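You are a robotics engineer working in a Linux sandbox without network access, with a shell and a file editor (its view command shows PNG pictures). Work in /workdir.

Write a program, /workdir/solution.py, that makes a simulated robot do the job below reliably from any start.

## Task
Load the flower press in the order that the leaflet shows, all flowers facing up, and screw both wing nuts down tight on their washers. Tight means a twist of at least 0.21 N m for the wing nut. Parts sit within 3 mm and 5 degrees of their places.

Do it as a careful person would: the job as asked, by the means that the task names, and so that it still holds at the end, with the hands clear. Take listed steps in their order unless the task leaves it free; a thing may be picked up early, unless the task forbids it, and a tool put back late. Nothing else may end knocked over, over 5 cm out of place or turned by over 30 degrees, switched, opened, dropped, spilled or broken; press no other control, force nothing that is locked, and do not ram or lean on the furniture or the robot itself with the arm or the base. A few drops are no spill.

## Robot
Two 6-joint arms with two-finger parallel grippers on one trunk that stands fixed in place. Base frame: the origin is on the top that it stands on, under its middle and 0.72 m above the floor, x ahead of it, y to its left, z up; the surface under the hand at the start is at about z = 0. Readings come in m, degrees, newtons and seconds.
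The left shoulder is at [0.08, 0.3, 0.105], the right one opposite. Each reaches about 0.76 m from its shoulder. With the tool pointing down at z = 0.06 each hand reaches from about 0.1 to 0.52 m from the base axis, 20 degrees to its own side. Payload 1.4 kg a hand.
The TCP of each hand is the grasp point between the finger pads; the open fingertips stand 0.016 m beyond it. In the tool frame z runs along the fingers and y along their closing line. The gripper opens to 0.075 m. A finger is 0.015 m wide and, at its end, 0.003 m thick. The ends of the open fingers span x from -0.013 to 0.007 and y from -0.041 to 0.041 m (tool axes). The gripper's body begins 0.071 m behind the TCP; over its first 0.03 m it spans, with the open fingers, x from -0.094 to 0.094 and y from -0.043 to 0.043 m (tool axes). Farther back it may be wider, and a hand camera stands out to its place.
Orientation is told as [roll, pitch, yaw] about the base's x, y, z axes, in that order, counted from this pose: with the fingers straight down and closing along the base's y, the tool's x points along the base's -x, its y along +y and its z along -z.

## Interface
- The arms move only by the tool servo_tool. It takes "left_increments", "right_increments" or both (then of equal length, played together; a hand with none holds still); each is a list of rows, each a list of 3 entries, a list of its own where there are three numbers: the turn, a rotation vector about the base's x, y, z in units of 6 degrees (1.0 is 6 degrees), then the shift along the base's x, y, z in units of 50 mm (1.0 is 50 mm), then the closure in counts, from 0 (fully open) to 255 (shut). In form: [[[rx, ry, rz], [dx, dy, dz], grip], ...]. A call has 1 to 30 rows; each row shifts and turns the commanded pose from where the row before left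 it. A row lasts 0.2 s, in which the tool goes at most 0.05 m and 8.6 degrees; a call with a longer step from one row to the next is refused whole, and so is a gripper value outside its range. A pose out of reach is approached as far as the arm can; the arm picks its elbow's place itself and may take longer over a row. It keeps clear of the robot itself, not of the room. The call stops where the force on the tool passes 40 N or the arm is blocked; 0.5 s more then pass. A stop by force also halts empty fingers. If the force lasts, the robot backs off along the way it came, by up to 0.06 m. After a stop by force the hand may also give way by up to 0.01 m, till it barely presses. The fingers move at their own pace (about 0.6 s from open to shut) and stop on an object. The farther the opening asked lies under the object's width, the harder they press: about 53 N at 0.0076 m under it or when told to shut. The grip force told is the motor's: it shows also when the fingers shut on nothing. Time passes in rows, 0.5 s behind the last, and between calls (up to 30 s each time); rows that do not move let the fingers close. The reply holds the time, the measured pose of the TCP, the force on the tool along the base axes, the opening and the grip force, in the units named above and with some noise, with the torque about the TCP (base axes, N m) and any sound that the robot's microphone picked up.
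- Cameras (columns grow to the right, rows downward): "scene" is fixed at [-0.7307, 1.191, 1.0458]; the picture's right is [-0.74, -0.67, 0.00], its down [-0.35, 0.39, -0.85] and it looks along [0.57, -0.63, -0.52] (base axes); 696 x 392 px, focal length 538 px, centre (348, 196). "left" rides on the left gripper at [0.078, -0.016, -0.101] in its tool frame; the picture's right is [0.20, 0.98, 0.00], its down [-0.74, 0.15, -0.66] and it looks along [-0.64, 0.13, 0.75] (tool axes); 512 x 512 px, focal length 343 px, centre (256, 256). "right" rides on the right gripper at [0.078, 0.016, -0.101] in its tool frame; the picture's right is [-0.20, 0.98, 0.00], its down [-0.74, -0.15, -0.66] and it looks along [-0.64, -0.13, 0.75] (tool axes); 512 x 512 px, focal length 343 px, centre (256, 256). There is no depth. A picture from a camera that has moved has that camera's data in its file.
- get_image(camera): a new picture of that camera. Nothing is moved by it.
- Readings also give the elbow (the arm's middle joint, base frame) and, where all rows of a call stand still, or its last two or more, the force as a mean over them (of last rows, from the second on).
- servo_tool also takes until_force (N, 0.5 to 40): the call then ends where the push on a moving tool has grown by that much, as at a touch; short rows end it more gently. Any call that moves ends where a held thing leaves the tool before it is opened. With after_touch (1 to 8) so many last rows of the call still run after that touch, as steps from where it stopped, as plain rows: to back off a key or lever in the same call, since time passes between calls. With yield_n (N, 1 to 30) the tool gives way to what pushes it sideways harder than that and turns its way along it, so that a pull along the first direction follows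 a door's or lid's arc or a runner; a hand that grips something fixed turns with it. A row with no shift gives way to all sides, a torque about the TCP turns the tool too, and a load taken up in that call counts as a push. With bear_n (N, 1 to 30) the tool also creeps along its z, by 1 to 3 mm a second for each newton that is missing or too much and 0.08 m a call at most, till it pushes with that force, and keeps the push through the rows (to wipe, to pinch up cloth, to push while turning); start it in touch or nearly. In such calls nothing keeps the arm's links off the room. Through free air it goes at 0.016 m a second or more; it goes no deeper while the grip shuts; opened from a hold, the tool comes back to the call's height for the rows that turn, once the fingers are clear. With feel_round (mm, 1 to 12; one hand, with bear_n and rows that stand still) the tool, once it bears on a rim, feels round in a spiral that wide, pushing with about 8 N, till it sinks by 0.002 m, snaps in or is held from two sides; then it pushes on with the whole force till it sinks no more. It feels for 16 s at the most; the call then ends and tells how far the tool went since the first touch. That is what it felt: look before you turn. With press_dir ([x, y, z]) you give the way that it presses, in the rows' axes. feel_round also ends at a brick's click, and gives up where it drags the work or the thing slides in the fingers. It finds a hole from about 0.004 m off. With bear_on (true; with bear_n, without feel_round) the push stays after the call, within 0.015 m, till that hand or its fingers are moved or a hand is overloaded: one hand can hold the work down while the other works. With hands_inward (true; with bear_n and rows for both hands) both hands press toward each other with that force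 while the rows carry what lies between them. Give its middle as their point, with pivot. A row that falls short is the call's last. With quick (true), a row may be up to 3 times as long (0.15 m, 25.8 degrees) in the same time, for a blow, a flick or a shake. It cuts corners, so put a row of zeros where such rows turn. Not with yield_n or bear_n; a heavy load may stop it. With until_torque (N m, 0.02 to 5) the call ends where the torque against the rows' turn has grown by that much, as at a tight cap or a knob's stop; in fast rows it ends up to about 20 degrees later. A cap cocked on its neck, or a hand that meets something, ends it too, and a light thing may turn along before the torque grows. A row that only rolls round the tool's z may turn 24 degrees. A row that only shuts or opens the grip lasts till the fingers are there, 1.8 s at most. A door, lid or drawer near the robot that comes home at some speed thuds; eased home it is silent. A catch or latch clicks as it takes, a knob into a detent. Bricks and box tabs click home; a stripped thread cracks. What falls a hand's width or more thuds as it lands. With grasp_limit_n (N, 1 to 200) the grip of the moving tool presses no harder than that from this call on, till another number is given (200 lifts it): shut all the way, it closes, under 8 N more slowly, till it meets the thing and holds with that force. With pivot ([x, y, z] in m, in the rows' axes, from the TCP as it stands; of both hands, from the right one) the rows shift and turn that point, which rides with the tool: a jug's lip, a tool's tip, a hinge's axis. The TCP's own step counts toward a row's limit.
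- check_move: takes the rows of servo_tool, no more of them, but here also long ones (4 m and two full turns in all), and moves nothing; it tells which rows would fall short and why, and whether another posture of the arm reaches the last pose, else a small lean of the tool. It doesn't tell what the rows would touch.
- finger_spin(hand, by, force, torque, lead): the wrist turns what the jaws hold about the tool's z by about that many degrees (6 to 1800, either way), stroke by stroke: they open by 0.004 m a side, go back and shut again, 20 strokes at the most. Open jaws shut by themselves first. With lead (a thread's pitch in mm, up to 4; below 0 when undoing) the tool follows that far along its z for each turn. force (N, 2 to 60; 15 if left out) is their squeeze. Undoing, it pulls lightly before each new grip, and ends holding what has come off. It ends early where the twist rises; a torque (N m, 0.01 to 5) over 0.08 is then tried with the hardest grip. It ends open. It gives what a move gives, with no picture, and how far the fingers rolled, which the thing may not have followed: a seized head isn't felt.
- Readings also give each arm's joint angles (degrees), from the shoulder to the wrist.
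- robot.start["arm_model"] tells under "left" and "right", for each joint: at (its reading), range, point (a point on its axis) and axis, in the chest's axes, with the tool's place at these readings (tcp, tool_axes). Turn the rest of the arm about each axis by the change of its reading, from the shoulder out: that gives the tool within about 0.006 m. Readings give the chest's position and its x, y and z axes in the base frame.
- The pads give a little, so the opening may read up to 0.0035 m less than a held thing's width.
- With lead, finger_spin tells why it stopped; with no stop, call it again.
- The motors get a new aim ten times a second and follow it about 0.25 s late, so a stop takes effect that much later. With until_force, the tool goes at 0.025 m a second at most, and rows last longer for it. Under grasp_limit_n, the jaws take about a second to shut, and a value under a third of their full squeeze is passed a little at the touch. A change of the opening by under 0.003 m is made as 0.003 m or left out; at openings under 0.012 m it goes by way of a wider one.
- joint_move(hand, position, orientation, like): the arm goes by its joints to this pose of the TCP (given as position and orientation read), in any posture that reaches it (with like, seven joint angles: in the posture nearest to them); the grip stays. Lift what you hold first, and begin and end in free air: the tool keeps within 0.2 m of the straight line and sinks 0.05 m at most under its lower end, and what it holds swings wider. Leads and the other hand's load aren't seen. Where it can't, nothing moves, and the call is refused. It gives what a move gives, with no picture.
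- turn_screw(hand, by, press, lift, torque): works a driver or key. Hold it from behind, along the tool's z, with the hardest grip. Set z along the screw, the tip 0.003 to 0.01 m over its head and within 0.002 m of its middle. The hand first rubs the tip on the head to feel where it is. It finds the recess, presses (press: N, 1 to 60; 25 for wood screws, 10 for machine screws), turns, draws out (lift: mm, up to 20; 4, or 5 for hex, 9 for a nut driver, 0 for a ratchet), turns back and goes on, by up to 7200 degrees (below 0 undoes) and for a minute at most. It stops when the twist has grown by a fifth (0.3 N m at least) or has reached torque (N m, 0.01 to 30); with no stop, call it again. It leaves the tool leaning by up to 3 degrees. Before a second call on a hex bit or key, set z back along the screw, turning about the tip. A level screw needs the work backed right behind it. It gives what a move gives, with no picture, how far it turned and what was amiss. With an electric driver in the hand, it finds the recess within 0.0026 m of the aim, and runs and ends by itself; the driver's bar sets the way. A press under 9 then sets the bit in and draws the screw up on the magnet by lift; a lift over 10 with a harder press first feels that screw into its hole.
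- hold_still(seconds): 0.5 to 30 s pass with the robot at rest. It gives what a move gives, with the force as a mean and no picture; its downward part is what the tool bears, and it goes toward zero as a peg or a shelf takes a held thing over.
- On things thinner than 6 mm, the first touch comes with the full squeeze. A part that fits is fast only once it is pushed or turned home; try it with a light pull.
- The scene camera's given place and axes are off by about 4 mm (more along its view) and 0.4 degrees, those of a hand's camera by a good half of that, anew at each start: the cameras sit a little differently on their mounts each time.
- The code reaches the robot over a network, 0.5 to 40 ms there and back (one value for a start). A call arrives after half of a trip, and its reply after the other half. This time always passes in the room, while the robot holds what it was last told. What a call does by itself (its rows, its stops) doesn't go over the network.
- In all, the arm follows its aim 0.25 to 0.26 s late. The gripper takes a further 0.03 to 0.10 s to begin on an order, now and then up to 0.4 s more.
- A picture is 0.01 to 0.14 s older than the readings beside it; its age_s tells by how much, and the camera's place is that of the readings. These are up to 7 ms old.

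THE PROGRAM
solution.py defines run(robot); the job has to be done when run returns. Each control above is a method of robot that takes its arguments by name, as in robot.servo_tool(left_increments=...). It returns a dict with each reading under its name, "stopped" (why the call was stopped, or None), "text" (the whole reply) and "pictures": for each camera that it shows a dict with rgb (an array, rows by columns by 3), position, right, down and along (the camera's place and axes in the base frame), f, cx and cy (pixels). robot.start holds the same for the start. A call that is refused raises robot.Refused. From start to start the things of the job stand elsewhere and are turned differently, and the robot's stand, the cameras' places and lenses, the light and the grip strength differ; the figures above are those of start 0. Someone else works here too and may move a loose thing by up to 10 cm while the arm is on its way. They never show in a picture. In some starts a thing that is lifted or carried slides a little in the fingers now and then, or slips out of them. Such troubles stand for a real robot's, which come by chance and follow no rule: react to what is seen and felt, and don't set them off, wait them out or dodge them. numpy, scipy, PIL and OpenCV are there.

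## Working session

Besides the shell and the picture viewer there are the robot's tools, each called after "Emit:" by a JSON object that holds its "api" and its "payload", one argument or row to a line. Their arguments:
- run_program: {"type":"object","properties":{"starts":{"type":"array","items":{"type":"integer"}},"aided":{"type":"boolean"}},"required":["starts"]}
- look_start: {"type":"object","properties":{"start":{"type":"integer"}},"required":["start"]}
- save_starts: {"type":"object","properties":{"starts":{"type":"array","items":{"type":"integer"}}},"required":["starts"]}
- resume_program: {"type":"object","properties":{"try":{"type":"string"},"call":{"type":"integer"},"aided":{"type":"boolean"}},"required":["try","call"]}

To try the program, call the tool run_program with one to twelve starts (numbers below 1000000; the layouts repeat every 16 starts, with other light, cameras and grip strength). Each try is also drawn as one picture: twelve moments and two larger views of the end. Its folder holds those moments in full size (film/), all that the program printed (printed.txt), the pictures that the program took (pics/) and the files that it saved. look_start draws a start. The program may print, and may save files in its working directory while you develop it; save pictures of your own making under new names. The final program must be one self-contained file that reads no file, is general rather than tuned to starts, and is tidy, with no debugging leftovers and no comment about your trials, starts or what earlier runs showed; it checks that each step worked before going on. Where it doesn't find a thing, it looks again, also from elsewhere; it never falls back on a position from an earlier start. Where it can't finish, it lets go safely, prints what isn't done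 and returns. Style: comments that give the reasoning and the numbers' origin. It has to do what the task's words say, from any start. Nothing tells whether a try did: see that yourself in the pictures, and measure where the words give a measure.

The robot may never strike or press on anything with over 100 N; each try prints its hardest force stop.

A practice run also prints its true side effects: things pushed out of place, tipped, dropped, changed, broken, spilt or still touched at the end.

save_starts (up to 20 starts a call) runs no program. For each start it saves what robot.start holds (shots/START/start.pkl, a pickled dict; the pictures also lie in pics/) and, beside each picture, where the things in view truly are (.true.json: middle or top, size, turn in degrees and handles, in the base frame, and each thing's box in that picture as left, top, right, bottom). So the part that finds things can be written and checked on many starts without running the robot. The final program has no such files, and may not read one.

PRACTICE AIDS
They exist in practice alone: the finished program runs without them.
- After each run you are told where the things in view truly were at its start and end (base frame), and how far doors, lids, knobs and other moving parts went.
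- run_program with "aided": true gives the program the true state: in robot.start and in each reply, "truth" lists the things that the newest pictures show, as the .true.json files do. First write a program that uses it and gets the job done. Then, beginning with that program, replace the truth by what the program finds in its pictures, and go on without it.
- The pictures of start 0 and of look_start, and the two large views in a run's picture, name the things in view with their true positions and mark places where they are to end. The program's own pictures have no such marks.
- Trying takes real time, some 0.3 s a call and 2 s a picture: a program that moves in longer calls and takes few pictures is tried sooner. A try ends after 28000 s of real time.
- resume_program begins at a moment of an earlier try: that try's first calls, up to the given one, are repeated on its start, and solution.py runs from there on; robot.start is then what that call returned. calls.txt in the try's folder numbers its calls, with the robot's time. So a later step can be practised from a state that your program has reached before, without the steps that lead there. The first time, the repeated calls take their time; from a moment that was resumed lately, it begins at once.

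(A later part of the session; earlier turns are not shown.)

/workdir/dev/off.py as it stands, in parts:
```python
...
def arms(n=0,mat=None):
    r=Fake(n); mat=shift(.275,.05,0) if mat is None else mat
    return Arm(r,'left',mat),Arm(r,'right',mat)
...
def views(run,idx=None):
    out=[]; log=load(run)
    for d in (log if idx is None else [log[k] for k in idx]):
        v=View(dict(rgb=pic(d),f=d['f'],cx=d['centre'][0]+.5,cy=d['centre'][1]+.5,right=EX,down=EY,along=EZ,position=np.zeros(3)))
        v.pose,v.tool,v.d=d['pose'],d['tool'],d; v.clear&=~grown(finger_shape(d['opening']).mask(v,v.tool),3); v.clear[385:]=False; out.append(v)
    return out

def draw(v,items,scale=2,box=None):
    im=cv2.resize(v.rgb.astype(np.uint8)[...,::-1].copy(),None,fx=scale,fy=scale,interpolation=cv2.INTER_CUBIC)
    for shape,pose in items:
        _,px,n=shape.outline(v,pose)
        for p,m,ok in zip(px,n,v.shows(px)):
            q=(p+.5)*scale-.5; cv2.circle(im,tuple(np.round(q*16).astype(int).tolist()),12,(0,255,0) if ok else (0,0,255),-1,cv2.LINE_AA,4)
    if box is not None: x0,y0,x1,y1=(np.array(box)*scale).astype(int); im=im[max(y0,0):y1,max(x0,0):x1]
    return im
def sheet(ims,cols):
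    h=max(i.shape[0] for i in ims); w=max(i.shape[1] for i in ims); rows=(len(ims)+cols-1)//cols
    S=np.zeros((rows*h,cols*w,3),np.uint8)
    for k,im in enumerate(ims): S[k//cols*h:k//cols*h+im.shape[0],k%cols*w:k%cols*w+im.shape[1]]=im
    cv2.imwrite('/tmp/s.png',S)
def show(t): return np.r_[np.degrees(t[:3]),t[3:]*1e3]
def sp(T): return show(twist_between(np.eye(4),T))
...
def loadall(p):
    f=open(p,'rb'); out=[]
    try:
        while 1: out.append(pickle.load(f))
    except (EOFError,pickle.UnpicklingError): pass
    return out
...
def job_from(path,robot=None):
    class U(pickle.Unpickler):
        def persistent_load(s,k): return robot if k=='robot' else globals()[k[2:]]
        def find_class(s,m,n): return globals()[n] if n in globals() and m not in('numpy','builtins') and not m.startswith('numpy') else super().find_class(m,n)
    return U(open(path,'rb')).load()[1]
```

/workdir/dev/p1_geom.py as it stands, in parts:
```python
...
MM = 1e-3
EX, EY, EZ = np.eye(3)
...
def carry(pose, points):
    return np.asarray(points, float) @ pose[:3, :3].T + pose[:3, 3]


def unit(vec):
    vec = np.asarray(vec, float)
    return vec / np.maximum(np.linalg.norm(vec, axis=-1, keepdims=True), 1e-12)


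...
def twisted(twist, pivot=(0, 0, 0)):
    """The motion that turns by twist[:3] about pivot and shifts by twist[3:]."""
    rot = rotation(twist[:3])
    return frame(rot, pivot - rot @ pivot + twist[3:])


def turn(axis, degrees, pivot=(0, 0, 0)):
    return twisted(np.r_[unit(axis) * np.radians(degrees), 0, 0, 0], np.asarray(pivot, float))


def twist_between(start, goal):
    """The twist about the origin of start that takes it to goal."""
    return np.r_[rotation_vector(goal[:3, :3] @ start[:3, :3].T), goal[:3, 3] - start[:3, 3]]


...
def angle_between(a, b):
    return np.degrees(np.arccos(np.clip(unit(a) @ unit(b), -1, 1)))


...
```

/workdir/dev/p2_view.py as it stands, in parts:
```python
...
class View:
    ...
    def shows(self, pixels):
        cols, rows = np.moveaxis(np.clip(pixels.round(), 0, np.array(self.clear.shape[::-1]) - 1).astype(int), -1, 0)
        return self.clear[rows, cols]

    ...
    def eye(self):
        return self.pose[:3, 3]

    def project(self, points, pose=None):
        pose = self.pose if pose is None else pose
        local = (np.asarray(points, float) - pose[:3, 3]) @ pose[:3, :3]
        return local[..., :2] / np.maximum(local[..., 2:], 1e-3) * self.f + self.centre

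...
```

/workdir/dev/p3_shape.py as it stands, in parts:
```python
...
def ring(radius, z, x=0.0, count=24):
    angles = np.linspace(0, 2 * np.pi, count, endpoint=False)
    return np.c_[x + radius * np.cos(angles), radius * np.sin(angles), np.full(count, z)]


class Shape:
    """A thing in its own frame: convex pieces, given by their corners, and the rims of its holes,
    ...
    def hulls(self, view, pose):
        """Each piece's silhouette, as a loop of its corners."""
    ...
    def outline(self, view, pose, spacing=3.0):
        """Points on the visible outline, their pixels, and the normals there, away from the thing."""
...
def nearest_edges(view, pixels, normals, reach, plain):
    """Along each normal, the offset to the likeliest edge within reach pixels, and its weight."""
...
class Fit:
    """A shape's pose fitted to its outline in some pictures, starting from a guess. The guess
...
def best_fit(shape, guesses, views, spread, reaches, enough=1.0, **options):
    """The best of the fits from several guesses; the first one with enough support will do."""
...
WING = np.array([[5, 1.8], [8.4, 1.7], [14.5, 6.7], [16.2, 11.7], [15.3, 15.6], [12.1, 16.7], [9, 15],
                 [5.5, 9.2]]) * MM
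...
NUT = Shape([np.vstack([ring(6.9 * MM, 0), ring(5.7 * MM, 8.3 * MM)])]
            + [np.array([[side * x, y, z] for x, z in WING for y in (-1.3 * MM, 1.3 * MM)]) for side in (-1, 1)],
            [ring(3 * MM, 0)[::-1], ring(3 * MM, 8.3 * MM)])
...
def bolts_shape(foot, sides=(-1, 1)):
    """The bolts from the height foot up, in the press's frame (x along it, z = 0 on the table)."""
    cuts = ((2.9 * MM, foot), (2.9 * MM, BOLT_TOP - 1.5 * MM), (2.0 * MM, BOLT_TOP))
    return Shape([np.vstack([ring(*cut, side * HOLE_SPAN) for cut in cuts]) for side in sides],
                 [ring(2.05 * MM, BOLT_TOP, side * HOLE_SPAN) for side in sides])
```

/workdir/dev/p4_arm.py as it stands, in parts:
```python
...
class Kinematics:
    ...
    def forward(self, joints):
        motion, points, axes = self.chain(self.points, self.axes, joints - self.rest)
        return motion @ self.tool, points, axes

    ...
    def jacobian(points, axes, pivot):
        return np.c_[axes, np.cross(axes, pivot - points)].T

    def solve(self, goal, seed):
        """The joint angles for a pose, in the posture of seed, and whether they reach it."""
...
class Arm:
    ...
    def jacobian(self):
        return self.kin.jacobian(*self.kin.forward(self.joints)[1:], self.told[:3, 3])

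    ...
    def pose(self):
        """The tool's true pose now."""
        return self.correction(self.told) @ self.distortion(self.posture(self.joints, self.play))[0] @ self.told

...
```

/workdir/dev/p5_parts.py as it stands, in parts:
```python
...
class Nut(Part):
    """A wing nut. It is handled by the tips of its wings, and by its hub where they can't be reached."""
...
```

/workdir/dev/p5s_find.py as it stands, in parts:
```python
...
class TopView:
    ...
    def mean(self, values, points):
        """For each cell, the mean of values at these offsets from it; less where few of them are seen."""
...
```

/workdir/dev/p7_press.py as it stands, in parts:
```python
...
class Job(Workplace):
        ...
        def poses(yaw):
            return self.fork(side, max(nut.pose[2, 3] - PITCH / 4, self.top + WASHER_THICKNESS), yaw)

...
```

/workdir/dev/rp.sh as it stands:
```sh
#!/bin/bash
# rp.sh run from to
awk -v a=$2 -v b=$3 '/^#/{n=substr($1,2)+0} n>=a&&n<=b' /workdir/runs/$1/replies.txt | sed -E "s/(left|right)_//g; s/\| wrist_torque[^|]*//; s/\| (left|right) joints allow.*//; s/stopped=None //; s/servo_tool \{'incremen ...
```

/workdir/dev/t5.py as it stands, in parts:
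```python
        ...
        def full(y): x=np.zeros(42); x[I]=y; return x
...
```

View /workdir/runs/030_start110/film.png

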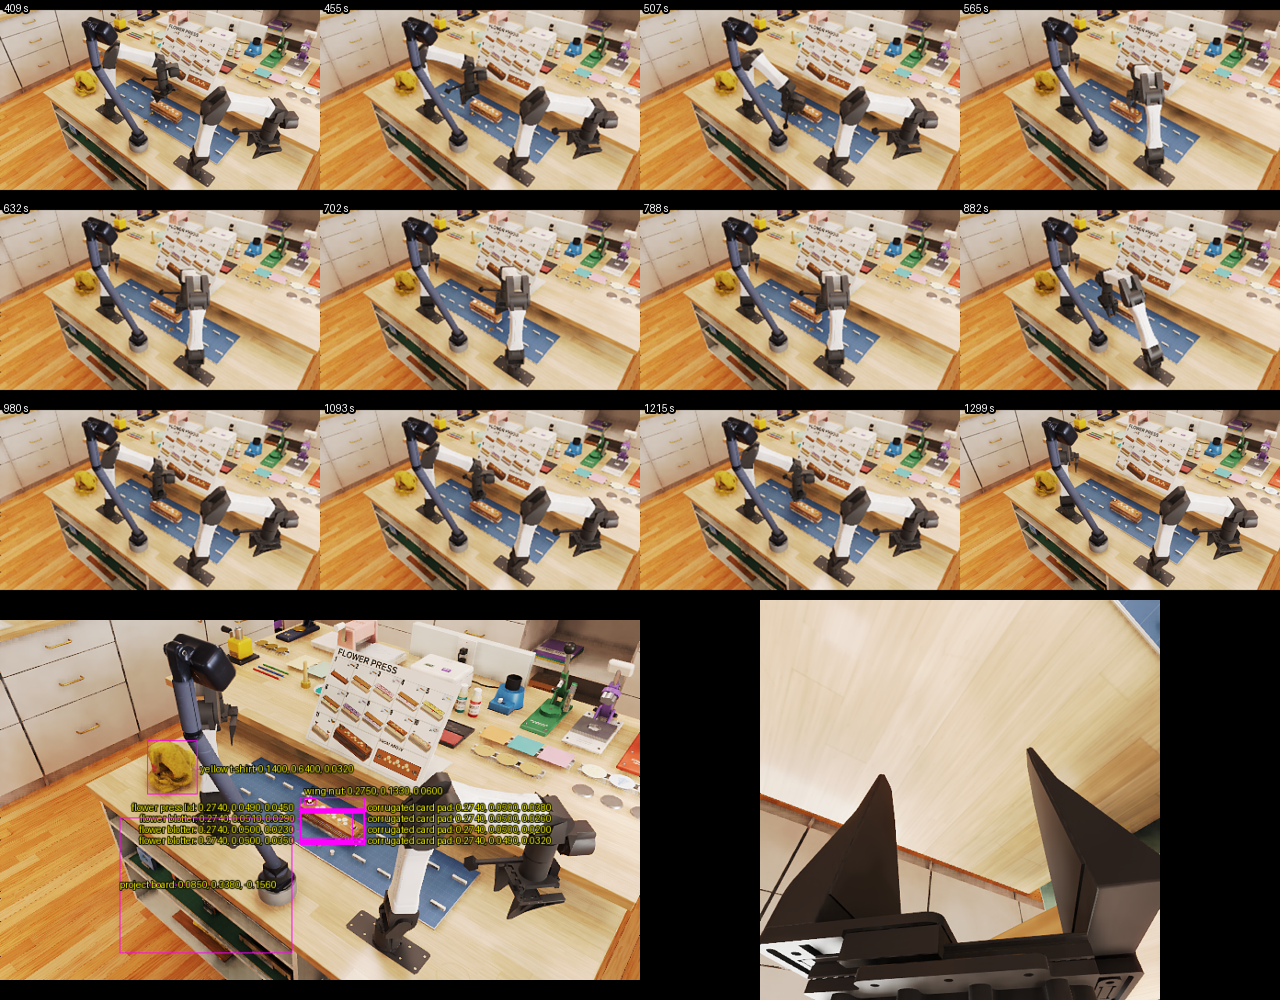

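```bash
cd /workdir/dev; cat > t44.py <<'E'
exec(open('off.py').read())
def P(r): return twisted(np.r_[np.radians(r[:3]),np.array(r[3:])*MM])
items={8:P([117.35,-28.37,-18.79,-83.02,97.17,15.19]),39:P([115.57,-21.69,-13.25,-85.73,-105.6,14.73]),17:P([.44,-.85,-17.61,-.94,-34.19,50]),20:P([.44,-.85,-15,-.8,-34.5,50]),
 66:P([0,0,35,0,-83,50.4]),65:P([0,0,-83,0,83,53.1]),22:P([0,0,50,0,-83,71]),53:P([0,0,170,0,83,71])}
vs=views('030_start110',list(items)); ims=[]
for v,(k,p) in zip(vs,items.items()):
    c=v.project(carry(p,8*MM*EZ)); 
    im=draw(v,[(NUT,p)] if k not in(22,53) else [(bolts_shape(.053),turn(EZ,-90))],3,(c[0]-65,c[1]-65,c[0]+65,c[1]+65)); cv2.putText(im,str(k),(4,20),0,.7,(255,255,255),2); ims.append(im)
sheet(ims,4)
E
python3 t44.py
```

```text
(no output)
```

View /tmp/s.png

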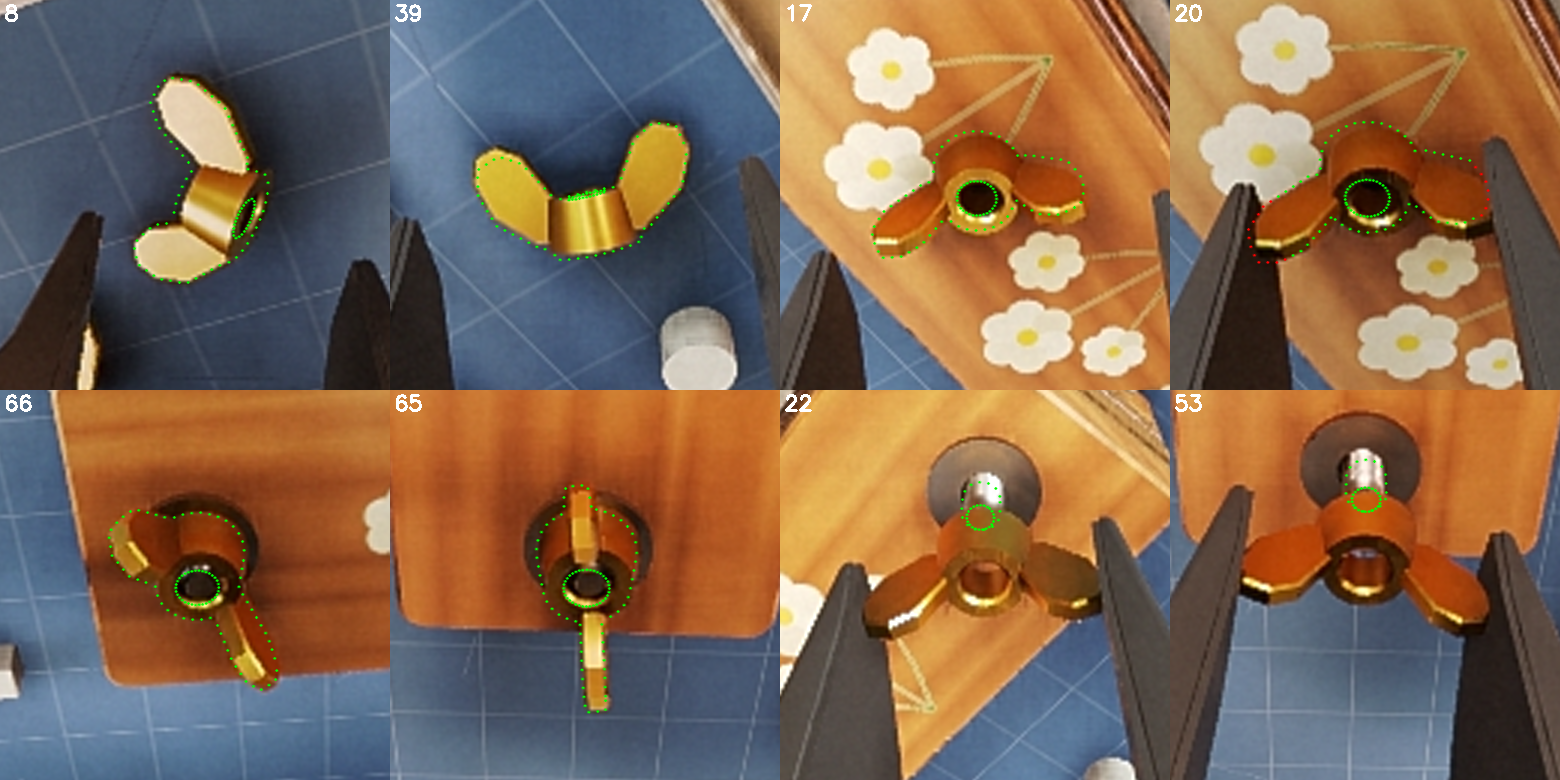

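```bash
cd /workdir/dev; cat > t45.py <<'E'
exec(open('off.py').read())
from scipy.optimize import least_squares
def P(r): return twisted(np.r_[np.radians(r[:3]),np.array(r[3:])*MM])
G=[([2,3,4,5],[95.4,22.72,33.35,-136.64,46.53,7.54]),([6,7,8,9],[117.35,-28.37,-18.79,-83.02,97.17,15.19]),([10,11,12,13],[101.17,-65.69,-45.95,-54.68,55.77,14.88]),
 ([37,38,39,40],[115.57,-21.69,-13.25,-85.73,-105.6,14.73]),([42,43,44,45],[115.75,-26.17,-16.45,-85.66,35.43,14.97]),([21],[3.78,-1.12,-37.73,-1.08,-159.09,72.9]),([52],[1.57,.43,80.78,.69,159.66,74.58])]
G=[(views('030_start110',i),P(r)) for i,r in G]
th0=np.r_[6.9,5.7,8.3,3.0,1.3,(WING/MM).ravel()]
def make(th):
    r0,r1,h,b,t=th[:5]*MM; W=th[5:].reshape(-1,2)*MM
    return Shape([np.vstack([ring(r0,0),ring(r1,h)])]+[np.array([[s*x,y,z] for x,z in W for y in(-t,t)]) for s in(-1,1)],[ring(b,0)[::-1],ring(b,h)])
def sd(shape,v,pose,px):
    out=[]
    for loop in shape.hulls(v,pose):
        c=v.project(loop); s=np.roll(c,-1,0)-c; o=unit(s[:,::-1]*[1,-1]); out.append((px@o.T-(c*o).sum(1)).max(1))
    return np.min(out,0)
th=th0.copy(); poses=[]
for vs,p in G:
    f=best_fit(NUT,[p@turn(EX,a,8*MM*EZ) for a in(0,-4,4)],vs,Nut.ROUGH if len(vs)>1 else (3,3,3,.001,.001,.0003),(4,2.5,1.5)); poses.append(f.pose); print('before',round(f.support,2),sp(f.pose),round(angle_between(f.pose[:3,2],EZ),1))
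for it,reach in enumerate((3,2.5,2,1.5,1.5)):
    S=make(th); S0=Shape(S.pieces); data=[]
    for g,(vs,_) in enumerate(G):
        for v in vs:
            pts,px,n=S0.outline(v,poses[g],1.5); k=v.shows(px); o,w=nearest_edges(v,px[k],n[k],reach,False); data.append((g,v,px[k]+o[:,None]*n[k],np.sqrt(w)))
    def res(x):
        S=make(x[:len(th)]); ps=[twisted(x[len(th)+6*g:][:6]*[.01,.01,.01,MM,MM,MM],p[:3,3])@p for g,p in enumerate(poses)]
        return np.concatenate([sd(S,v,ps[g],px)*w for g,v,px,w in data]+[(x[:len(th)]-th0)/1.,x[len(th):]/2])
    r=least_squares(res,np.r_[th,np.zeros(6*len(G))],loss='cauchy',f_scale=.5,diff_step=None,x_scale=1,max_nfev=8)
    th=r.x[:len(th)]; poses=[twisted(r.x[len(th)+6*g:][:6]*[.01,.01,.01,MM,MM,MM],p[:3,3])@p for g,p in enumerate(poses)]
    print(round(r.cost),th[:5],th[5:].reshape(-1,2).round(1).tolist())
S=make(th); ims=[]
for (vs,_),p in zip(G,poses):
    f=Fit(S,p,vs,Nut.ROUGH,(1.5,)); print('after',round(f.support,2),sp(p),round(angle_between(p[:3,2],EZ),1),[round(Fit(S,p,[v],Nut.spread,(1.5,)).support,2) for v in vs], 'lowest',round(carry(p,np.vstack(S.pieces))[:,2].min()*1e3,2))
    for v in vs[-2:]:
        c=v.project(carry(p,8*MM*EZ)); ims.append(draw(v,[(S,p)],4,(c[0]-48,c[1]-48,c[0]+48,c[1]+48)))
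sheet(ims,4)
E
time python3 t45.py
```

```text
before 0.61 [  96.21   19.05   35.21 -136.09   46.7     7.18] 95.9
before 0.44 [120.08 -29.5  -19.32 -82.38  96.92  14.71] 122.6
before 0.55 [101.38 -63.   -46.65 -55.27  55.35  14.95] 113.8
before 0.57 [ 117.1   -24.72  -15.28  -85.45 -106.56   15.01] 119.1
before 0.58 [116.78 -26.32 -15.68 -85.86  35.42  15.48] 119.1
before 0.61 [   3.78   -1.51  -38.73   -1.11 -159.04   72.93] 4.0
before 0.66 [  1.6    0.44  80.77   0.68 159.67  74.58] 1.5
224 [7.06 5.55 7.95 3.   0.83] [[5.0, 1.8], [8.1, 1.6], [14.4, 6.8], [16.3, 12.1], [15.3, 15.7], [12.2, 16.7], [8.9, 14.9], [5.7, 9.0]]
186 [7.   5.39 7.99 3.   0.41] [[5.0, 1.9], [8.4, 1.8], [14.5, 6.9], [16.4, 12.3], [15.3, 15.7], [12.0, 16.8], [8.7, 14.8], [5.6, 8.8]]
164 [6.98 5.24 8.   3.   0.36] [[5.0, 1.6], [8.4, 1.9], [14.4, 6.8], [16.3, 12.2], [15.3, 15.6], [12.1, 16.8], [8.8, 14.9], [5.6, 8.9]]
149 [6.96 5.19 8.02 3.   0.36] [[5.0, 1.9], [8.3, 1.9], [14.4, 6.8], [16.3, 12.3], [15.3, 15.7], [12.0, 16.8], [8.8, 14.9], [5.6, 9.0]]
147 [6.97 5.15 8.02 3.   0.37] [[5.2, 1.8], [8.4, 1.9], [14.3, 6.8], [16.3, 12.2], [15.2, 15.7], [12.1, 16.8], [8.9, 15.0], [5.7, 9.0]]
after 0.62 [  96.09   15.84   38.59 -135.99   46.62    6.95] 94.8 [np.float64(0.61), np.float64(0.59), np.float64(0.63), np.float64(0.66)] lowest 0.0
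after 0.62 [113.69 -30.39 -19.34 -83.01  97.85  15.71] 116.7 [np.float64(0.72), np.float64(0.61), np.float64(0.63), np.float64(0.58)] lowest 7.5
after 0.61 [100.09 -68.14 -42.18 -55.48  55.43  15.66] 116.3 [np.float64(0.74), np.float64(0.78), np.float64(0.57), np.float64(0.49)] lowest 7.49
after 0.66 [ 118.36  -24.16  -15.93  -85.71 -107.08   16.04] 120.1 [np.float64(0.77), np.float64(0.68), np.float64(0.74), np.float64(0.6)] lowest 6.98
after 0.63 [115.07 -25.74 -16.02 -85.95  35.28  15.67] 117.2 [np.float64(0.83), np.float64(0.73), np.float64(0.63), np.float64(0.52)] lowest 7.42
after 0.53 [   2.2     0.33  -36.05   -2.94 -160.37   76.79] 2.2 [np.float64(0.53)] lowest 76.52
after 0.53 [  1.57   4.17  74.42  -2.67 159.26  79.62] 4.2 [np.float64(0.53)] lowest 79.11
real	0m8.622s
user	0m12.018s
sys	0m0.308s
```

View /tmp/s.png

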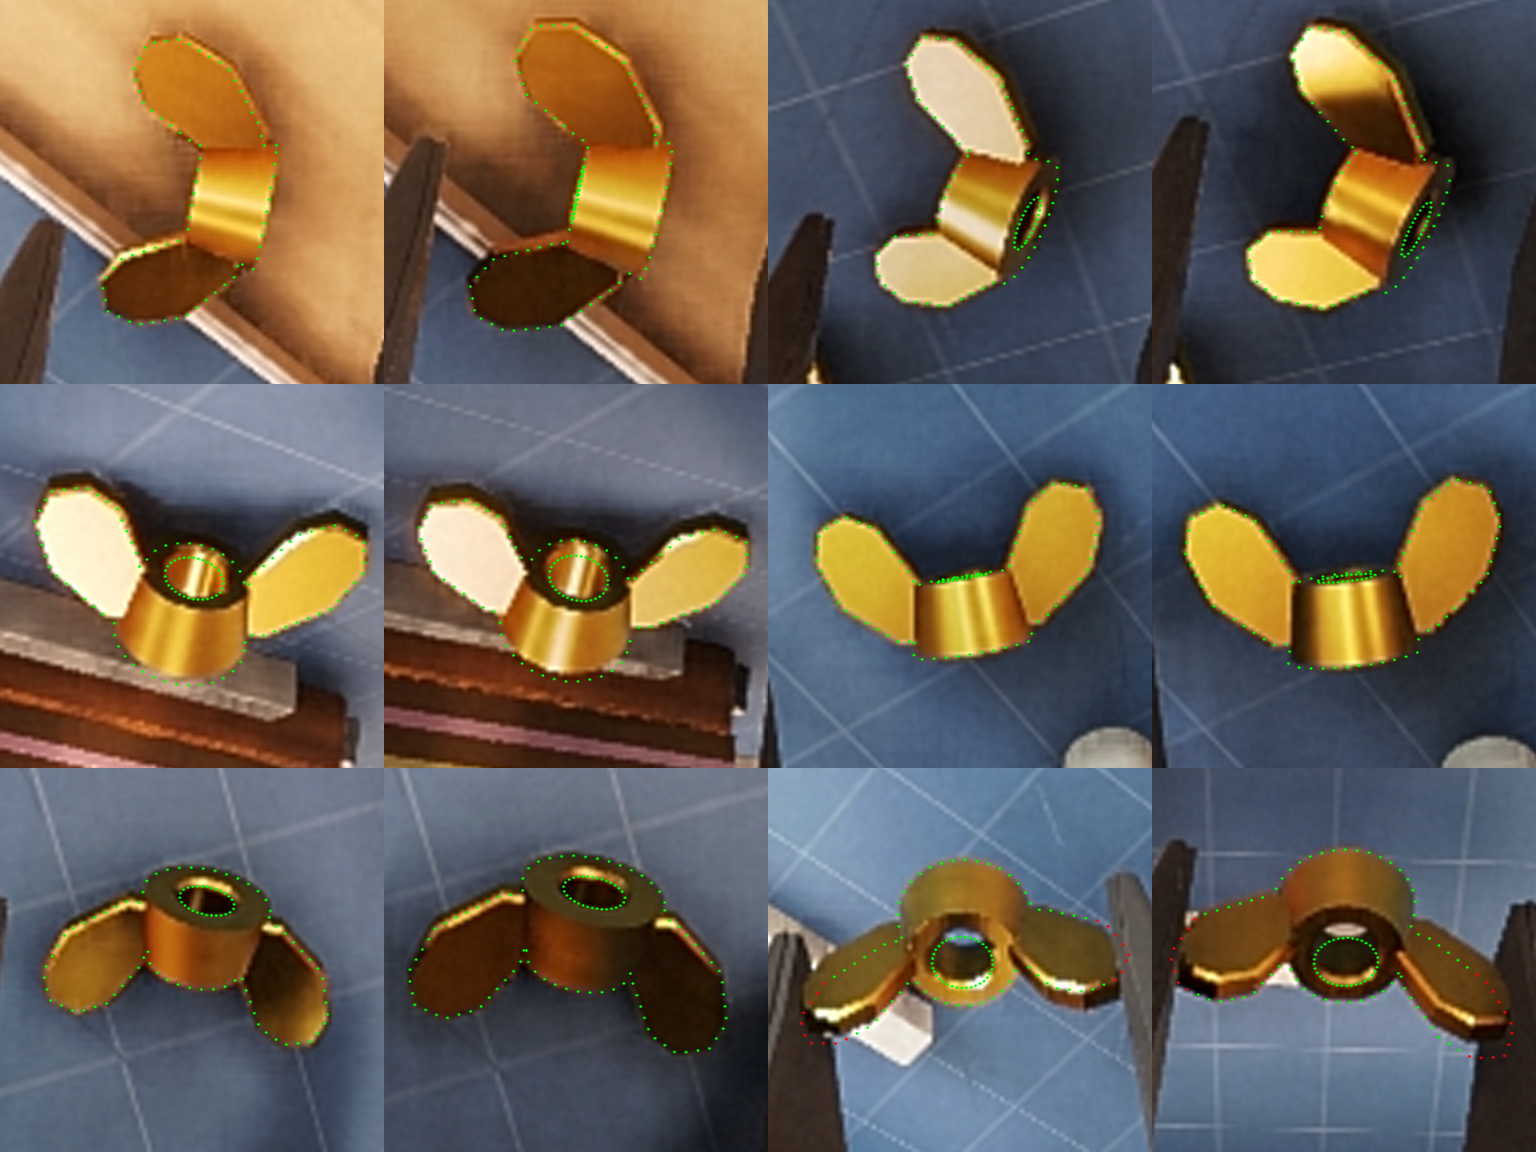

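```bash
cd /workdir/dev; cat > t46.py <<'E'
exec(open('off.py').read())
def P(r): return twisted(np.r_[np.radians(r[:3]),np.array(r[3:])*MM])
G=[([2,3,4,5],[95.4,22.72,33.35,-136.64,46.53,7.54]),([6,7,8,9],[117.35,-28.37,-18.79,-83.02,97.17,15.19]),([10,11,12,13],[101.17,-65.69,-45.95,-54.68,55.77,14.88]),
 ([37,38,39,40],[115.57,-21.69,-13.25,-85.73,-105.6,14.73]),([42,43,44,45],[115.75,-26.17,-16.45,-85.66,35.43,14.97]),([15,16,17,18,19],[0,0,-20,-1,-33.5,50]),([47,48,49,50],[0,0,1,1.85,38,50]),
 ([21],[3.78,-1.12,-37.73,-1.08,-159.09,72.9]),([52],[1.57,.43,80.78,.69,159.66,74.58]),([66,67],[0,0,35,0,-83,51.5])]
G=[(views('030_start110',i),P(r)) for i,r in G]
W=np.array([[5.6,1.8],[8.4,1.7],[14.4,6.8],[16.3,12.1],[15.3,15.7],[12.1,16.8],[8.8,14.9],[5.4,8.8]])*MM
class S2(Shape):
    faces=()
    def outline(s,view,pose,spacing=3.):
        a=list(Shape.outline(s,view,pose,spacing))
        hub=view.project(s.hulls(view,pose)[0]); sd=np.roll(hub,-1,0)-hub; o=unit(sd[:,::-1]*[1,-1])
        for f in s.faces:
            f=carry(pose,f); n=unit(np.cross(f[1]-f[0],f[2]-f[1]))
            if n@unit(view.eye-f[0])>.3:
                p,px,nn=Shape([f]).outline(view,np.eye(4),spacing)
                k=np.ones(len(p),bool) if len(f)>10 else (px@o.T-(hub*o).sum(1)).max(1)>.5
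                a=[np.vstack([x,y[k]]) for x,y in zip(a,(p,px,nn))]
        return a
def make(t=1.3,faces=False,ends=False,r1=5.4,bore=3.):
    S=S2([np.vstack([ring(7*MM,0),ring(r1*MM,8*MM)])]+[np.array([[s*x,y*MM,z] for x,z in W for y in(-t,t)]) for s in(-1,1)],[ring(bore*MM,0)[::-1],ring(bore*MM,8*MM)]); S.faces=[]
    if faces: S.faces+=[np.array([[s*x,y*t*MM,z] for x,z in W])[::-s*y] for s in(-1,1) for y in(-1,1)]
    if ends: S.faces+=[ring(7*MM,0)[::-1],ring(r1*MM,8*MM)]
    return S
for name,S in dict(old=NUT,new=make(),faces=make(faces=True),both=make(faces=True,ends=True),both11=make(1.1,True,True),both33=make(1.2,True,True,bore=3.3)).items():
    print(name); 
    for vs,p in G:
        f=best_fit(S,[p@turn(EX,a,8*MM*EZ) for a in(0,-4,4)],vs,Nut.ROUGH if len(vs)>1 else (3,3,3,.001,.001,.0003),(4,2.5,1.5))
        rng=np.random.default_rng(0); errs=[]; sup=[]
        for v in vs:
            for _ in range(4):
                g=twisted(np.r_[0,0,rng.normal()*.06,rng.normal(size=2)*.001,0],f.pose[:3,3])@f.pose
                h=Fit(S,g,[v],Nut.spread,Nut.reaches); errs.append(show(twist_between(f.pose,h.pose))); sup.append(h.support)
        errs=np.array(errs)
        print('  %.2f tilt %.1f low %.2f  single: sup min %.2f med %.2f  yaw rms %.1f xy rms %.2f'%(f.support,angle_between(f.pose[:3,2],EZ),carry(f.pose,np.vstack(S.pieces))[:,2].min()*1e3,min(sup),np.median(sup),np.sqrt((errs[:,2]**2).mean()),np.sqrt((errs[:,3:5]**2).sum(1).mean())))
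E
time python3 t46.py
```

```text
old
  0.61 tilt 95.9 low 0.33  single: sup min 0.54 med 0.62  yaw rms 0.4 xy rms 0.26
  0.44 tilt 122.6 low 4.14  single: sup min 0.38 med 0.46  yaw rms 1.2 xy rms 0.39
  0.55 tilt 113.8 low 6.07  single: sup min 0.49 med 0.59  yaw rms 0.6 xy rms 0.36
  0.57 tilt 119.1 low 5.65  single: sup min 0.37 med 0.50  yaw rms 2.6 xy rms 0.82
  0.58 tilt 119.1 low 6.20  single: sup min 0.42 med 0.58  yaw rms 0.8 xy rms 0.35
  0.51 tilt 1.5 low 49.21  single: sup min 0.21 med 0.52  yaw rms 2.5 xy rms 0.40
  0.56 tilt 1.4 low 49.48  single: sup min 0.45 med 0.58  yaw rms 0.5 xy rms 0.09
  0.61 tilt 4.0 low 72.45  single: sup min 0.61 med 0.61  yaw rms 0.7 xy rms 0.02
  0.66 tilt 1.5 low 74.40  single: sup min 0.66 med 0.66  yaw rms 0.1 xy rms 0.01
  0.57 tilt 0.3 low 51.03  single: sup min 0.44 med 0.55  yaw rms 4.3 xy rms 0.07
new
  0.63 tilt 95.5 low 0.04  single: sup min 0.58 med 0.67  yaw rms 0.5 xy rms 0.22
  0.45 tilt 122.3 low 4.28  single: sup min 0.47 med 0.51  yaw rms 1.2 xy rms 0.44
  0.61 tilt 116.9 low 5.83  single: sup min 0.46 med 0.62  yaw rms 1.7 xy rms 0.46
  0.62 tilt 120.0 low 5.90  single: sup min 0.45 med 0.60  yaw rms 1.1 xy rms 0.51
  0.62 tilt 119.6 low 5.96  single: sup min 0.46 med 0.58  yaw rms 0.6 xy rms 0.32
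  0.47 tilt 0.7 low 49.53  single: sup min 0.26 med 0.48  yaw rms 2.5 xy rms 0.52
  0.52 tilt 0.5 low 49.90  single: sup min 0.53 med 0.54  yaw rms 0.3 xy rms 0.10
  0.59 tilt 5.8 low 72.29  single: sup min 0.59 med 0.59  yaw rms 0.2 xy rms 0.09
  0.59 tilt 1.8 low 74.39  single: sup min 0.59 med 0.59  yaw rms 0.1 xy rms 0.08
  0.57 tilt 0.3 low 51.21  single: sup min 0.41 med 0.56  yaw rms 4.3 xy rms 0.06
faces
  0.62 tilt 95.9 low 0.02  single: sup min 0.55 med 0.63  yaw rms 0.5 xy rms 0.25
  0.64 tilt 117.9 low 5.79  single: sup min 0.57 med 0.65  yaw rms 0.1 xy rms 0.09
  0.65 tilt 116.8 low 5.89  single: sup min 0.59 med 0.65  yaw rms 0.7 xy rms 0.39
  0.65 tilt 119.1 low 5.87  single: sup min 0.59 med 0.72  yaw rms 0.5 xy rms 0.21
  0.65 tilt 119.3 low 5.93  single: sup min 0.56 med 0.67  yaw rms 0.2 xy rms 0.17
  0.50 tilt 1.8 low 49.47  single: sup min 0.28 med 0.51  yaw rms 1.7 xy rms 0.39
  0.54 tilt 1.0 low 49.84  single: sup min 0.43 med 0.55  yaw rms 1.6 xy rms 0.13
  0.60 tilt 1.7 low 72.70  single: sup min 0.60 med 0.61  yaw rms 0.7 xy rms 0.04
  0.62 tilt 1.6 low 74.37  single: sup min 0.62 med 0.62  yaw rms 0.1 xy rms 0.02
  0.57 tilt 0.8 low 51.36  single: sup min 0.43 med 0.55  yaw rms 4.2 xy rms 0.05
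both
  0.61 tilt 95.7 low -0.33  single: sup min 0.54 med 0.61  yaw rms 0.5 xy rms 0.23
  0.63 tilt 117.5 low 5.86  single: sup min 0.58 med 0.64  yaw rms 0.1 xy rms 0.10
  0.62 tilt 116.2 low 6.01  single: sup min 0.55 med 0.64  yaw rms 0.5 xy rms 0.49
  0.65 tilt 118.5 low 5.84  single: sup min 0.60 med 0.70  yaw rms 0.7 xy rms 0.18
  0.62 tilt 118.2 low 5.91  single: sup min 0.53 med 0.64  yaw rms 0.2 xy rms 0.15
  0.46 tilt 0.8 low 49.51  single: sup min 0.29 med 0.48  yaw rms 1.7 xy rms 0.38
  0.49 tilt 1.0 low 49.91  single: sup min 0.39 med 0.50  yaw rms 1.6 xy rms 0.14
  0.56 tilt 1.8 low 72.70  single: sup min 0.57 med 0.57  yaw rms 0.5 xy rms 0.03
  0.53 tilt 1.4 low 74.44  single: sup min 0.52 med 0.53  yaw rms 0.1 xy rms 0.06
  0.53 tilt 0.8 low 51.47  single: sup min 0.42 med 0.51  yaw rms 4.1 xy rms 0.05
both11
  0.61 tilt 95.5 low -0.28  single: sup min 0.56 med 0.62  yaw rms 0.5 xy rms 0.29
  0.62 tilt 117.1 low 6.18  single: sup min 0.55 med 0.63  yaw rms 0.1 xy rms 0.14
  0.61 tilt 116.1 low 6.38  single: sup min 0.49 med 0.64  yaw rms 1.2 xy rms 0.47
  0.65 tilt 118.4 low 6.08  single: sup min 0.61 med 0.70  yaw rms 0.7 xy rms 0.17
  0.62 tilt 117.8 low 6.23  single: sup min 0.51 med 0.65  yaw rms 0.5 xy rms 0.14
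  0.44 tilt 1.9 low 49.48  single: sup min 0.28 med 0.45  yaw rms 2.1 xy rms 0.43
  0.45 tilt 2.0 low 49.94  single: sup min 0.39 med 0.47  yaw rms 0.7 xy rms 0.17
  0.52 tilt 0.8 low 72.80  single: sup min 0.52 med 0.53  yaw rms 0.9 xy rms 0.04
  0.50 tilt 1.7 low 74.37  single: sup min 0.50 med 0.50  yaw rms 0.5 xy rms 0.09
  0.49 tilt 1.8 low 51.35  single: sup min 0.33 med 0.45  yaw rms 2.7 xy rms 0.54
both33
  0.62 tilt 95.6 low -0.31  single: sup min 0.56 med 0.62  yaw rms 0.5 xy rms 0.26
  0.64 tilt 117.3 low 6.17  single: sup min 0.56 med 0.66  yaw rms 0.2 xy rms 0.09
  0.63 tilt 116.4 low 6.11  single: sup min 0.56 med 0.64  yaw rms 0.7 xy rms 0.67
  0.66 tilt 118.5 low 5.94  single: sup min 0.60 med 0.70  yaw rms 0.6 xy rms 0.17
  0.63 tilt 118.2 low 6.08  single: sup min 0.52 med 0.64  yaw rms 0.3 xy rms 0.12
  0.47 tilt 1.6 low 49.24  single: sup min 0.28 med 0.49  yaw rms 1.7 xy rms 0.42
  0.51 tilt 1.8 low 49.29  single: sup min 0.43 med 0.51  yaw rms 0.8 xy rms 0.10
  0.53 tilt 0.8 low 72.74  single: sup min 0.54 med 0.55  yaw rms 1.1 xy rms 0.05
  0.52 tilt 1.9 low 74.30  single: sup min 0.51 med 0.52  yaw rms 0.3 xy rms 0.03
  0.48 tilt 0.7 low 52.51  single: sup min 0.40 med 0.47  yaw rms 3.9 xy rms 0.55
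real	0m9.690s
user	0m9.614s
sys	0m0.271s
```

```bash
cd /workdir/dev; ./rp.sh 030_start110 730 739 250;  ./rp.sh 030_start110 700 709 250; cat > t47.py <<'E'
exec(open('off.py').read())
M=loadall('/workdir/runs/030_start110/moves.pkl')
job=job_from('/workdir/runs/027_start110/ck_washers.pkl')
for m in M:
    if 730<=m['n']<=738 or 700<=m['n']<=709:
        a=job.arms[m['hand']=='right']; J=a.kin.jacobian(*a.kin.forward(m['joints'])[1:],m['told'][:3,3])
        print(m['n'],m['count'],'aim-told',show(twist_between(m['told'],m['aims'][-1])),'joints',np.degrees(np.linalg.solve(J,twist_between(m['told'],m['aims'][-1]))),'moved',np.degrees(np.linalg.solve(J,twist_between(m['before'][1],m['told']))))
E
python3 t47.py
```

```text
#730 ([10.13, -7.54, 61.72, 30.04, 19.99, -3.5], 12, 104)} t: 934.9 | p: [0.2815, 0.0945, 0.0882] | o: [-0.8, 1.2, -87.3] | force: [-4.6, 4.4, -2.6] | w: 0.0441 | ff: 0.0 | j: [48.2, 15.5, 0.0, 95.5, 70.4, 90.2, -39.1] 
#731 get_image {'camera': 'left'} 
#732 ([0.07, 0.2, 0.8, -2.19, -0.31, -21.55], 5, 104)} t: 936.5 | p: [0.2792, 0.0957, 0.0686] | o: [-0.9, 1.6, -86.5] | force: [-1.2, 0.3, 2.7] | w: 0.0441 | ff: 0.1 | j: [48.3, 16.2, 0.0, 99.3, 66.3, 90.3, -38.2] 
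#733 ([-0.17, 1.02, -0.05, -1.73, 0.13, 1.43], 2, 104)} t: 937.4 | p: [0.2793, 0.0961, 0.0682] | o: [-1.2, 1.7, -86.4] | force: [-3.0, 3.5, -1.9] | w: 0.0441 | ff: 0.0 | j: [48.2, 16.4, 0.0, 99.1, 66.6, 90.1, -38.2] 
#734 ([0.21, -0.31, -0.37, 0.28, 0.08, 0.44], 2, 104)} t: 938.3 | p: [0.2793, 0.0961, 0.0682] | o: [-1.2, 1.7, -86.4] | force: [-3.1, 3.5, -1.5] | w: 0.0441 | ff: 0.0 | j: [48.2, 16.4, 0.0, 99.1, 66.6, 90.1, -38.2] 
#735 ([0.08, -0.12, -0.19, 0.03, -0.11, 0.17], 2, 104)} t: 939.2 | p: [0.2789, 0.0956, 0.0684] | o: [-1.1, 1.7, -86.6] | force: [2.3, -3.4, 1.1] | w: 0.0441 | ff: 0.0 | j: [48.3, 16.3, 0.0, 99.1, 66.5, 90.1, -38.2] 
#736 ([-0.3, 0.36, 0.06, -0.63, -0.55, -0.31], 2, 104)} t: 940.2 | p: [0.2785, 0.0959, 0.0683] | o: [-1.4, 1.7, -86.5] | force: [-4.8, 4.4, -1.4] | w: 0.0441 | ff: 0.3 | j: [48.2, 16.4, 0.0, 99.0, 66.8, 89.9, -38.2] 
#737 ([0.12, -0.2, -0.04, 0.56, 0.45, 0.35], 2, 104)} t: 941.1 | p: [0.279, 0.096, 0.0685] | o: [-1.3, 1.7, -86.4] | force: [-1.5, 0.9, -0.3] | w: 0.0441 | ff: 0.2 | j: [48.2, 16.4, 0.0, 99.0, 66.8, 90.0, -38.2] 
#738 get_image {'camera': 'left'} 
#739 ([0.0, 0.0, 0.0, 0.0, 0.0, 0.0], 1, 255), 'grasp_limit_n': 200} t: 942.1 | p: [0.2789, 0.096, 0.0685] | o: [-1.3, 1.7, -86.4] | force: [0.2, 1.0, 1.1] | mean force: [-0.79, 0.64, 0.41] | w: 0.0315 | ff: 53.7 | j: [48.2, 16.4, 0.0, 99.0, 66.8, 90
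#700 ([18.11, -8.99, 0.14, 0.02, -2.26, -48.18], 5, 104)} t: 904.0 | p: [0.1909, 0.0789, 0.0472] | o: [-1.0, 31.5, -115.0] | force: [-1.5, 6.4, -0.1] | w: 0.045 | ff: 0.2 | j: [76.4, 28.8, 0.0, 99.2, 78.1, 108.2, -34.1] 
#701 get_image {'camera': 'left'} 
#702 ([-0.59, -0.65, -0.32, -0.58, -1.32, -20.31], 5, 104)} t: 905.6 | p: [0.19, 0.0806, 0.0298] | o: [-0.4, 31.8, -114.8] | force: [-0.4, 0.1, 3.3] | w: 0.045 | ff: 0.4 | j: [76.7, 30.1, 0.0, 101.8, 74.4, 108.6, -33.6] 
#703 ([0.36, 1.09, 0.37, -3.57, 0.13, 0.95], 2, 104)} t: 906.5 | p: [0.1886, 0.0806, 0.0299] | o: [-0.7, 32.1, -115.1] | force: [0.4, 6.4, 1.9] | w: 0.045 | ff: 0.1 | j: [77.0, 30.5, 0.0, 101.4, 74.8, 108.6, -33.4] 
#704 ([0.02, 0.25, -0.19, 1.31, 0.42, 0.42], 2, 104)} t: 907.5 | p: [0.1894, 0.0805, 0.0301] | o: [-0.7, 32.1, -114.9] | force: [-0.4, 3.6, 0.5] | w: 0.045 | ff: 0.1 | j: [76.8, 30.5, 0.0, 101.4, 74.8, 108.6, -33.4] 
#705 ([-0.07, 0.04, -0.1, 0.12, 0.02, 0.49], 2, 104)} t: 908.4 | p: [0.1887, 0.0801, 0.03] | o: [-0.8, 32.0, -115.0] | force: [-1.1, 3.1, 0.3] | w: 0.045 | ff: 0.1 | j: [76.9, 30.5, 0.0, 101.3, 74.8, 108.4, -33.5] 
#706 ([0.09, -0.23, -0.27, 0.61, 0.09, 0.44], 2, 104)} t: 909.4 | p: [0.1892, 0.0804, 0.03] | o: [-0.8, 32.0, -114.9] | force: [0.5, -0.8, -0.5] | w: 0.045 | ff: 0.0 | j: [76.8, 30.5, 0.0, 101.3, 74.8, 108.4, -33.5] 
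#707 ([0.03, -0.11, -0.17, 0.21, -0.16, 0.22], 2, 104)} t: 910.3 | p: [0.1887, 0.0804, 0.0301] | o: [-0.7, 32.1, -115.1] | force: [1.8, -5.2, 0.8] | w: 0.045 | ff: 0.3 | j: [77.0, 30.4, 0.0, 101.4, 74.8, 108.5, -33.5] 
#708 get_image {'camera': 'left'} 
#709 ([-0.25, 1.25, 0.14, 0.52, 0.2, -2.33], 2, 104)} t: 911.3 | p: [0.19, 0.0812, 0.0302] | o: [-1.0, 32.1, -115.1] | force: [-0.4, -5.3, 0.7] | w: 0.045 | ff: 0.1 | j: [76.6, 30.5, 0.0, 101.4, 74.9, 108.4, -33.8] 
700 5 aim-told [ 1.04 -0.53  0.55 -1.17  1.92  3.54] joints [ 0.22  0.34 -0.6   1.49  0.34  1.07] moved [ 4.57 20.32 -5.58  3.99  9.85  8.89]
702 5 aim-told [ 0.39 -0.58  0.35 -0.85 -1.1   0.63] joints [ 0.31  0.57 -0.66  0.63  0.3   0.93] moved [ 0.32  1.45  2.35 -3.73  0.44  0.47]
703 2 aim-told [ 0.37  0.4   0.85 -3.02 -0.97  1.48] joints [ 0.17  0.53 -1.03  1.21 -0.74  0.82] moved [ 0.26  0.24 -0.17  0.36 -0.07  0.11]
704 2 aim-told [ 0.39  0.65  0.46 -2.51 -0.45  1.69] joints [ 0.11  0.32 -0.8   1.1  -0.74  0.28] moved [-0.18  0.09 -0.19  0.11 -0.01  0.01]
705 2 aim-told [ 0.37  0.57  0.41 -1.69 -0.03  2.29] joints [-0.    0.17 -0.72  1.09 -0.6   0.16] moved [ 0.1   0.   -0.04  0.   -0.14 -0.01]
706 2 aim-told [ 0.47  0.34  0.04 -1.58 -0.24  2.72] joints [ 0.18  0.14 -0.68  1.1  -0.29  0.1 ] moved [-0.12 -0.01  0.02 -0.01  0.01 -0.02]
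707 2 aim-told [ 0.44  0.35  0.13 -0.87 -0.4   2.84] joints [ 0.04  0.19 -0.8   1.14 -0.29  0.04] moved [ 0.2  -0.06  0.12 -0.04  0.14  0.01]
709 2 aim-told [ 0.09  1.36  0.11 -1.65 -1.    0.41] joints [-0.17  0.2  -0.67  0.65 -1.14 -0.68] moved [-0.36  0.02 -0.05  0.09 -0.09 -0.28]
730 12 aim-told [0.8  0.27 0.66 0.3  1.19 3.28] joints [-0.09  0.56 -1.3   1.53  0.31  0.58] moved [ -6.17  10.31 -10.5    3.25  11.25  54.32]
732 5 aim-told [ 0.47  0.36  0.66  0.41 -0.32  1.34] joints [-0.07  0.66 -1.06  0.99  0.02  0.59] moved [ 0.14  0.78  3.61 -4.02  0.14  0.95]
733 2 aim-told [ 0.22  1.07  0.5  -1.42 -0.59  3.16] joints [-0.13  0.6  -1.44  1.72 -0.66  0.35] moved [-0.16  0.22 -0.17  0.21 -0.17 -0.05]
734 2 aim-told [ 0.43  0.76  0.14 -1.14 -0.51  3.6 ] joints [ 0.05  0.53 -1.42  1.72 -0.29  0.18] moved [-0.  0.  0.  0. -0. -0.]
735 2 aim-told [ 0.51  0.74  0.15 -0.71 -0.12  3.57] joints [-0.02  0.58 -1.45  1.75 -0.22  0.12] moved [ 0.17 -0.06  0.03 -0.03  0.08 -0.03]
736 2 aim-told [ 0.22  0.81  0.1  -0.94 -0.97  3.36] joints [-0.01  0.52 -1.39  1.57 -0.46  0.07] moved [-0.11  0.08 -0.07  0.18 -0.23 -0.01]
737 2 aim-told [ 0.33  0.71 -0.04 -0.88 -0.62  3.51] joints [ 0.04  0.47 -1.33  1.58 -0.31 -0.01] moved [-0.05  0.   -0.05 -0.01  0.08  0.05]
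```

```bash
cd /workdir/dev; cat > t47.py <<'E'
exec(open('off.py').read())
job=job_from('/workdir/runs/027_start110/ck_washers.pkl')
ims=[]
for runs in (['027_start110','030_start110'],['027_start108'],['027_start98'],['027_start109']):
  M=sum([loadall(f'/workdir/runs/{r}/moves.pkl') for r in runs],[])
  for hand in('left','right'):
    im=np.full((180,760,3),255,np.uint8); a=job.arms[hand=='right']
    for y in range(-2,3): cv2.line(im,(0,90-y*35),(760,90-y*35),(200,)*3)
    for m in M:
        if m['hand']==hand and m['count']<=2 and not m['stopped']:
            J=a.kin.jacobian(*a.kin.forward(m['joints'])[1:],m['told'][:3,3]); e=np.degrees(np.linalg.solve(J,twist_between(m['told'],m['aims'][-1])))
            for k,c in((1,(0,160,0)),(2,(0,0,255)),(3,(255,0,0))): cv2.circle(im,(int(m['n']*.8),int(90-e[k]*35)),2,c,-1)
    cv2.putText(im,runs[0]+hand,(4,14),0,.5,(0,0,0)); cv2.rectangle(im,(0,0),(759,179),(0,0,0)); ims.append(im)
sheet(ims,2)
E
python3 t47.py
```

```text
(no output)
```

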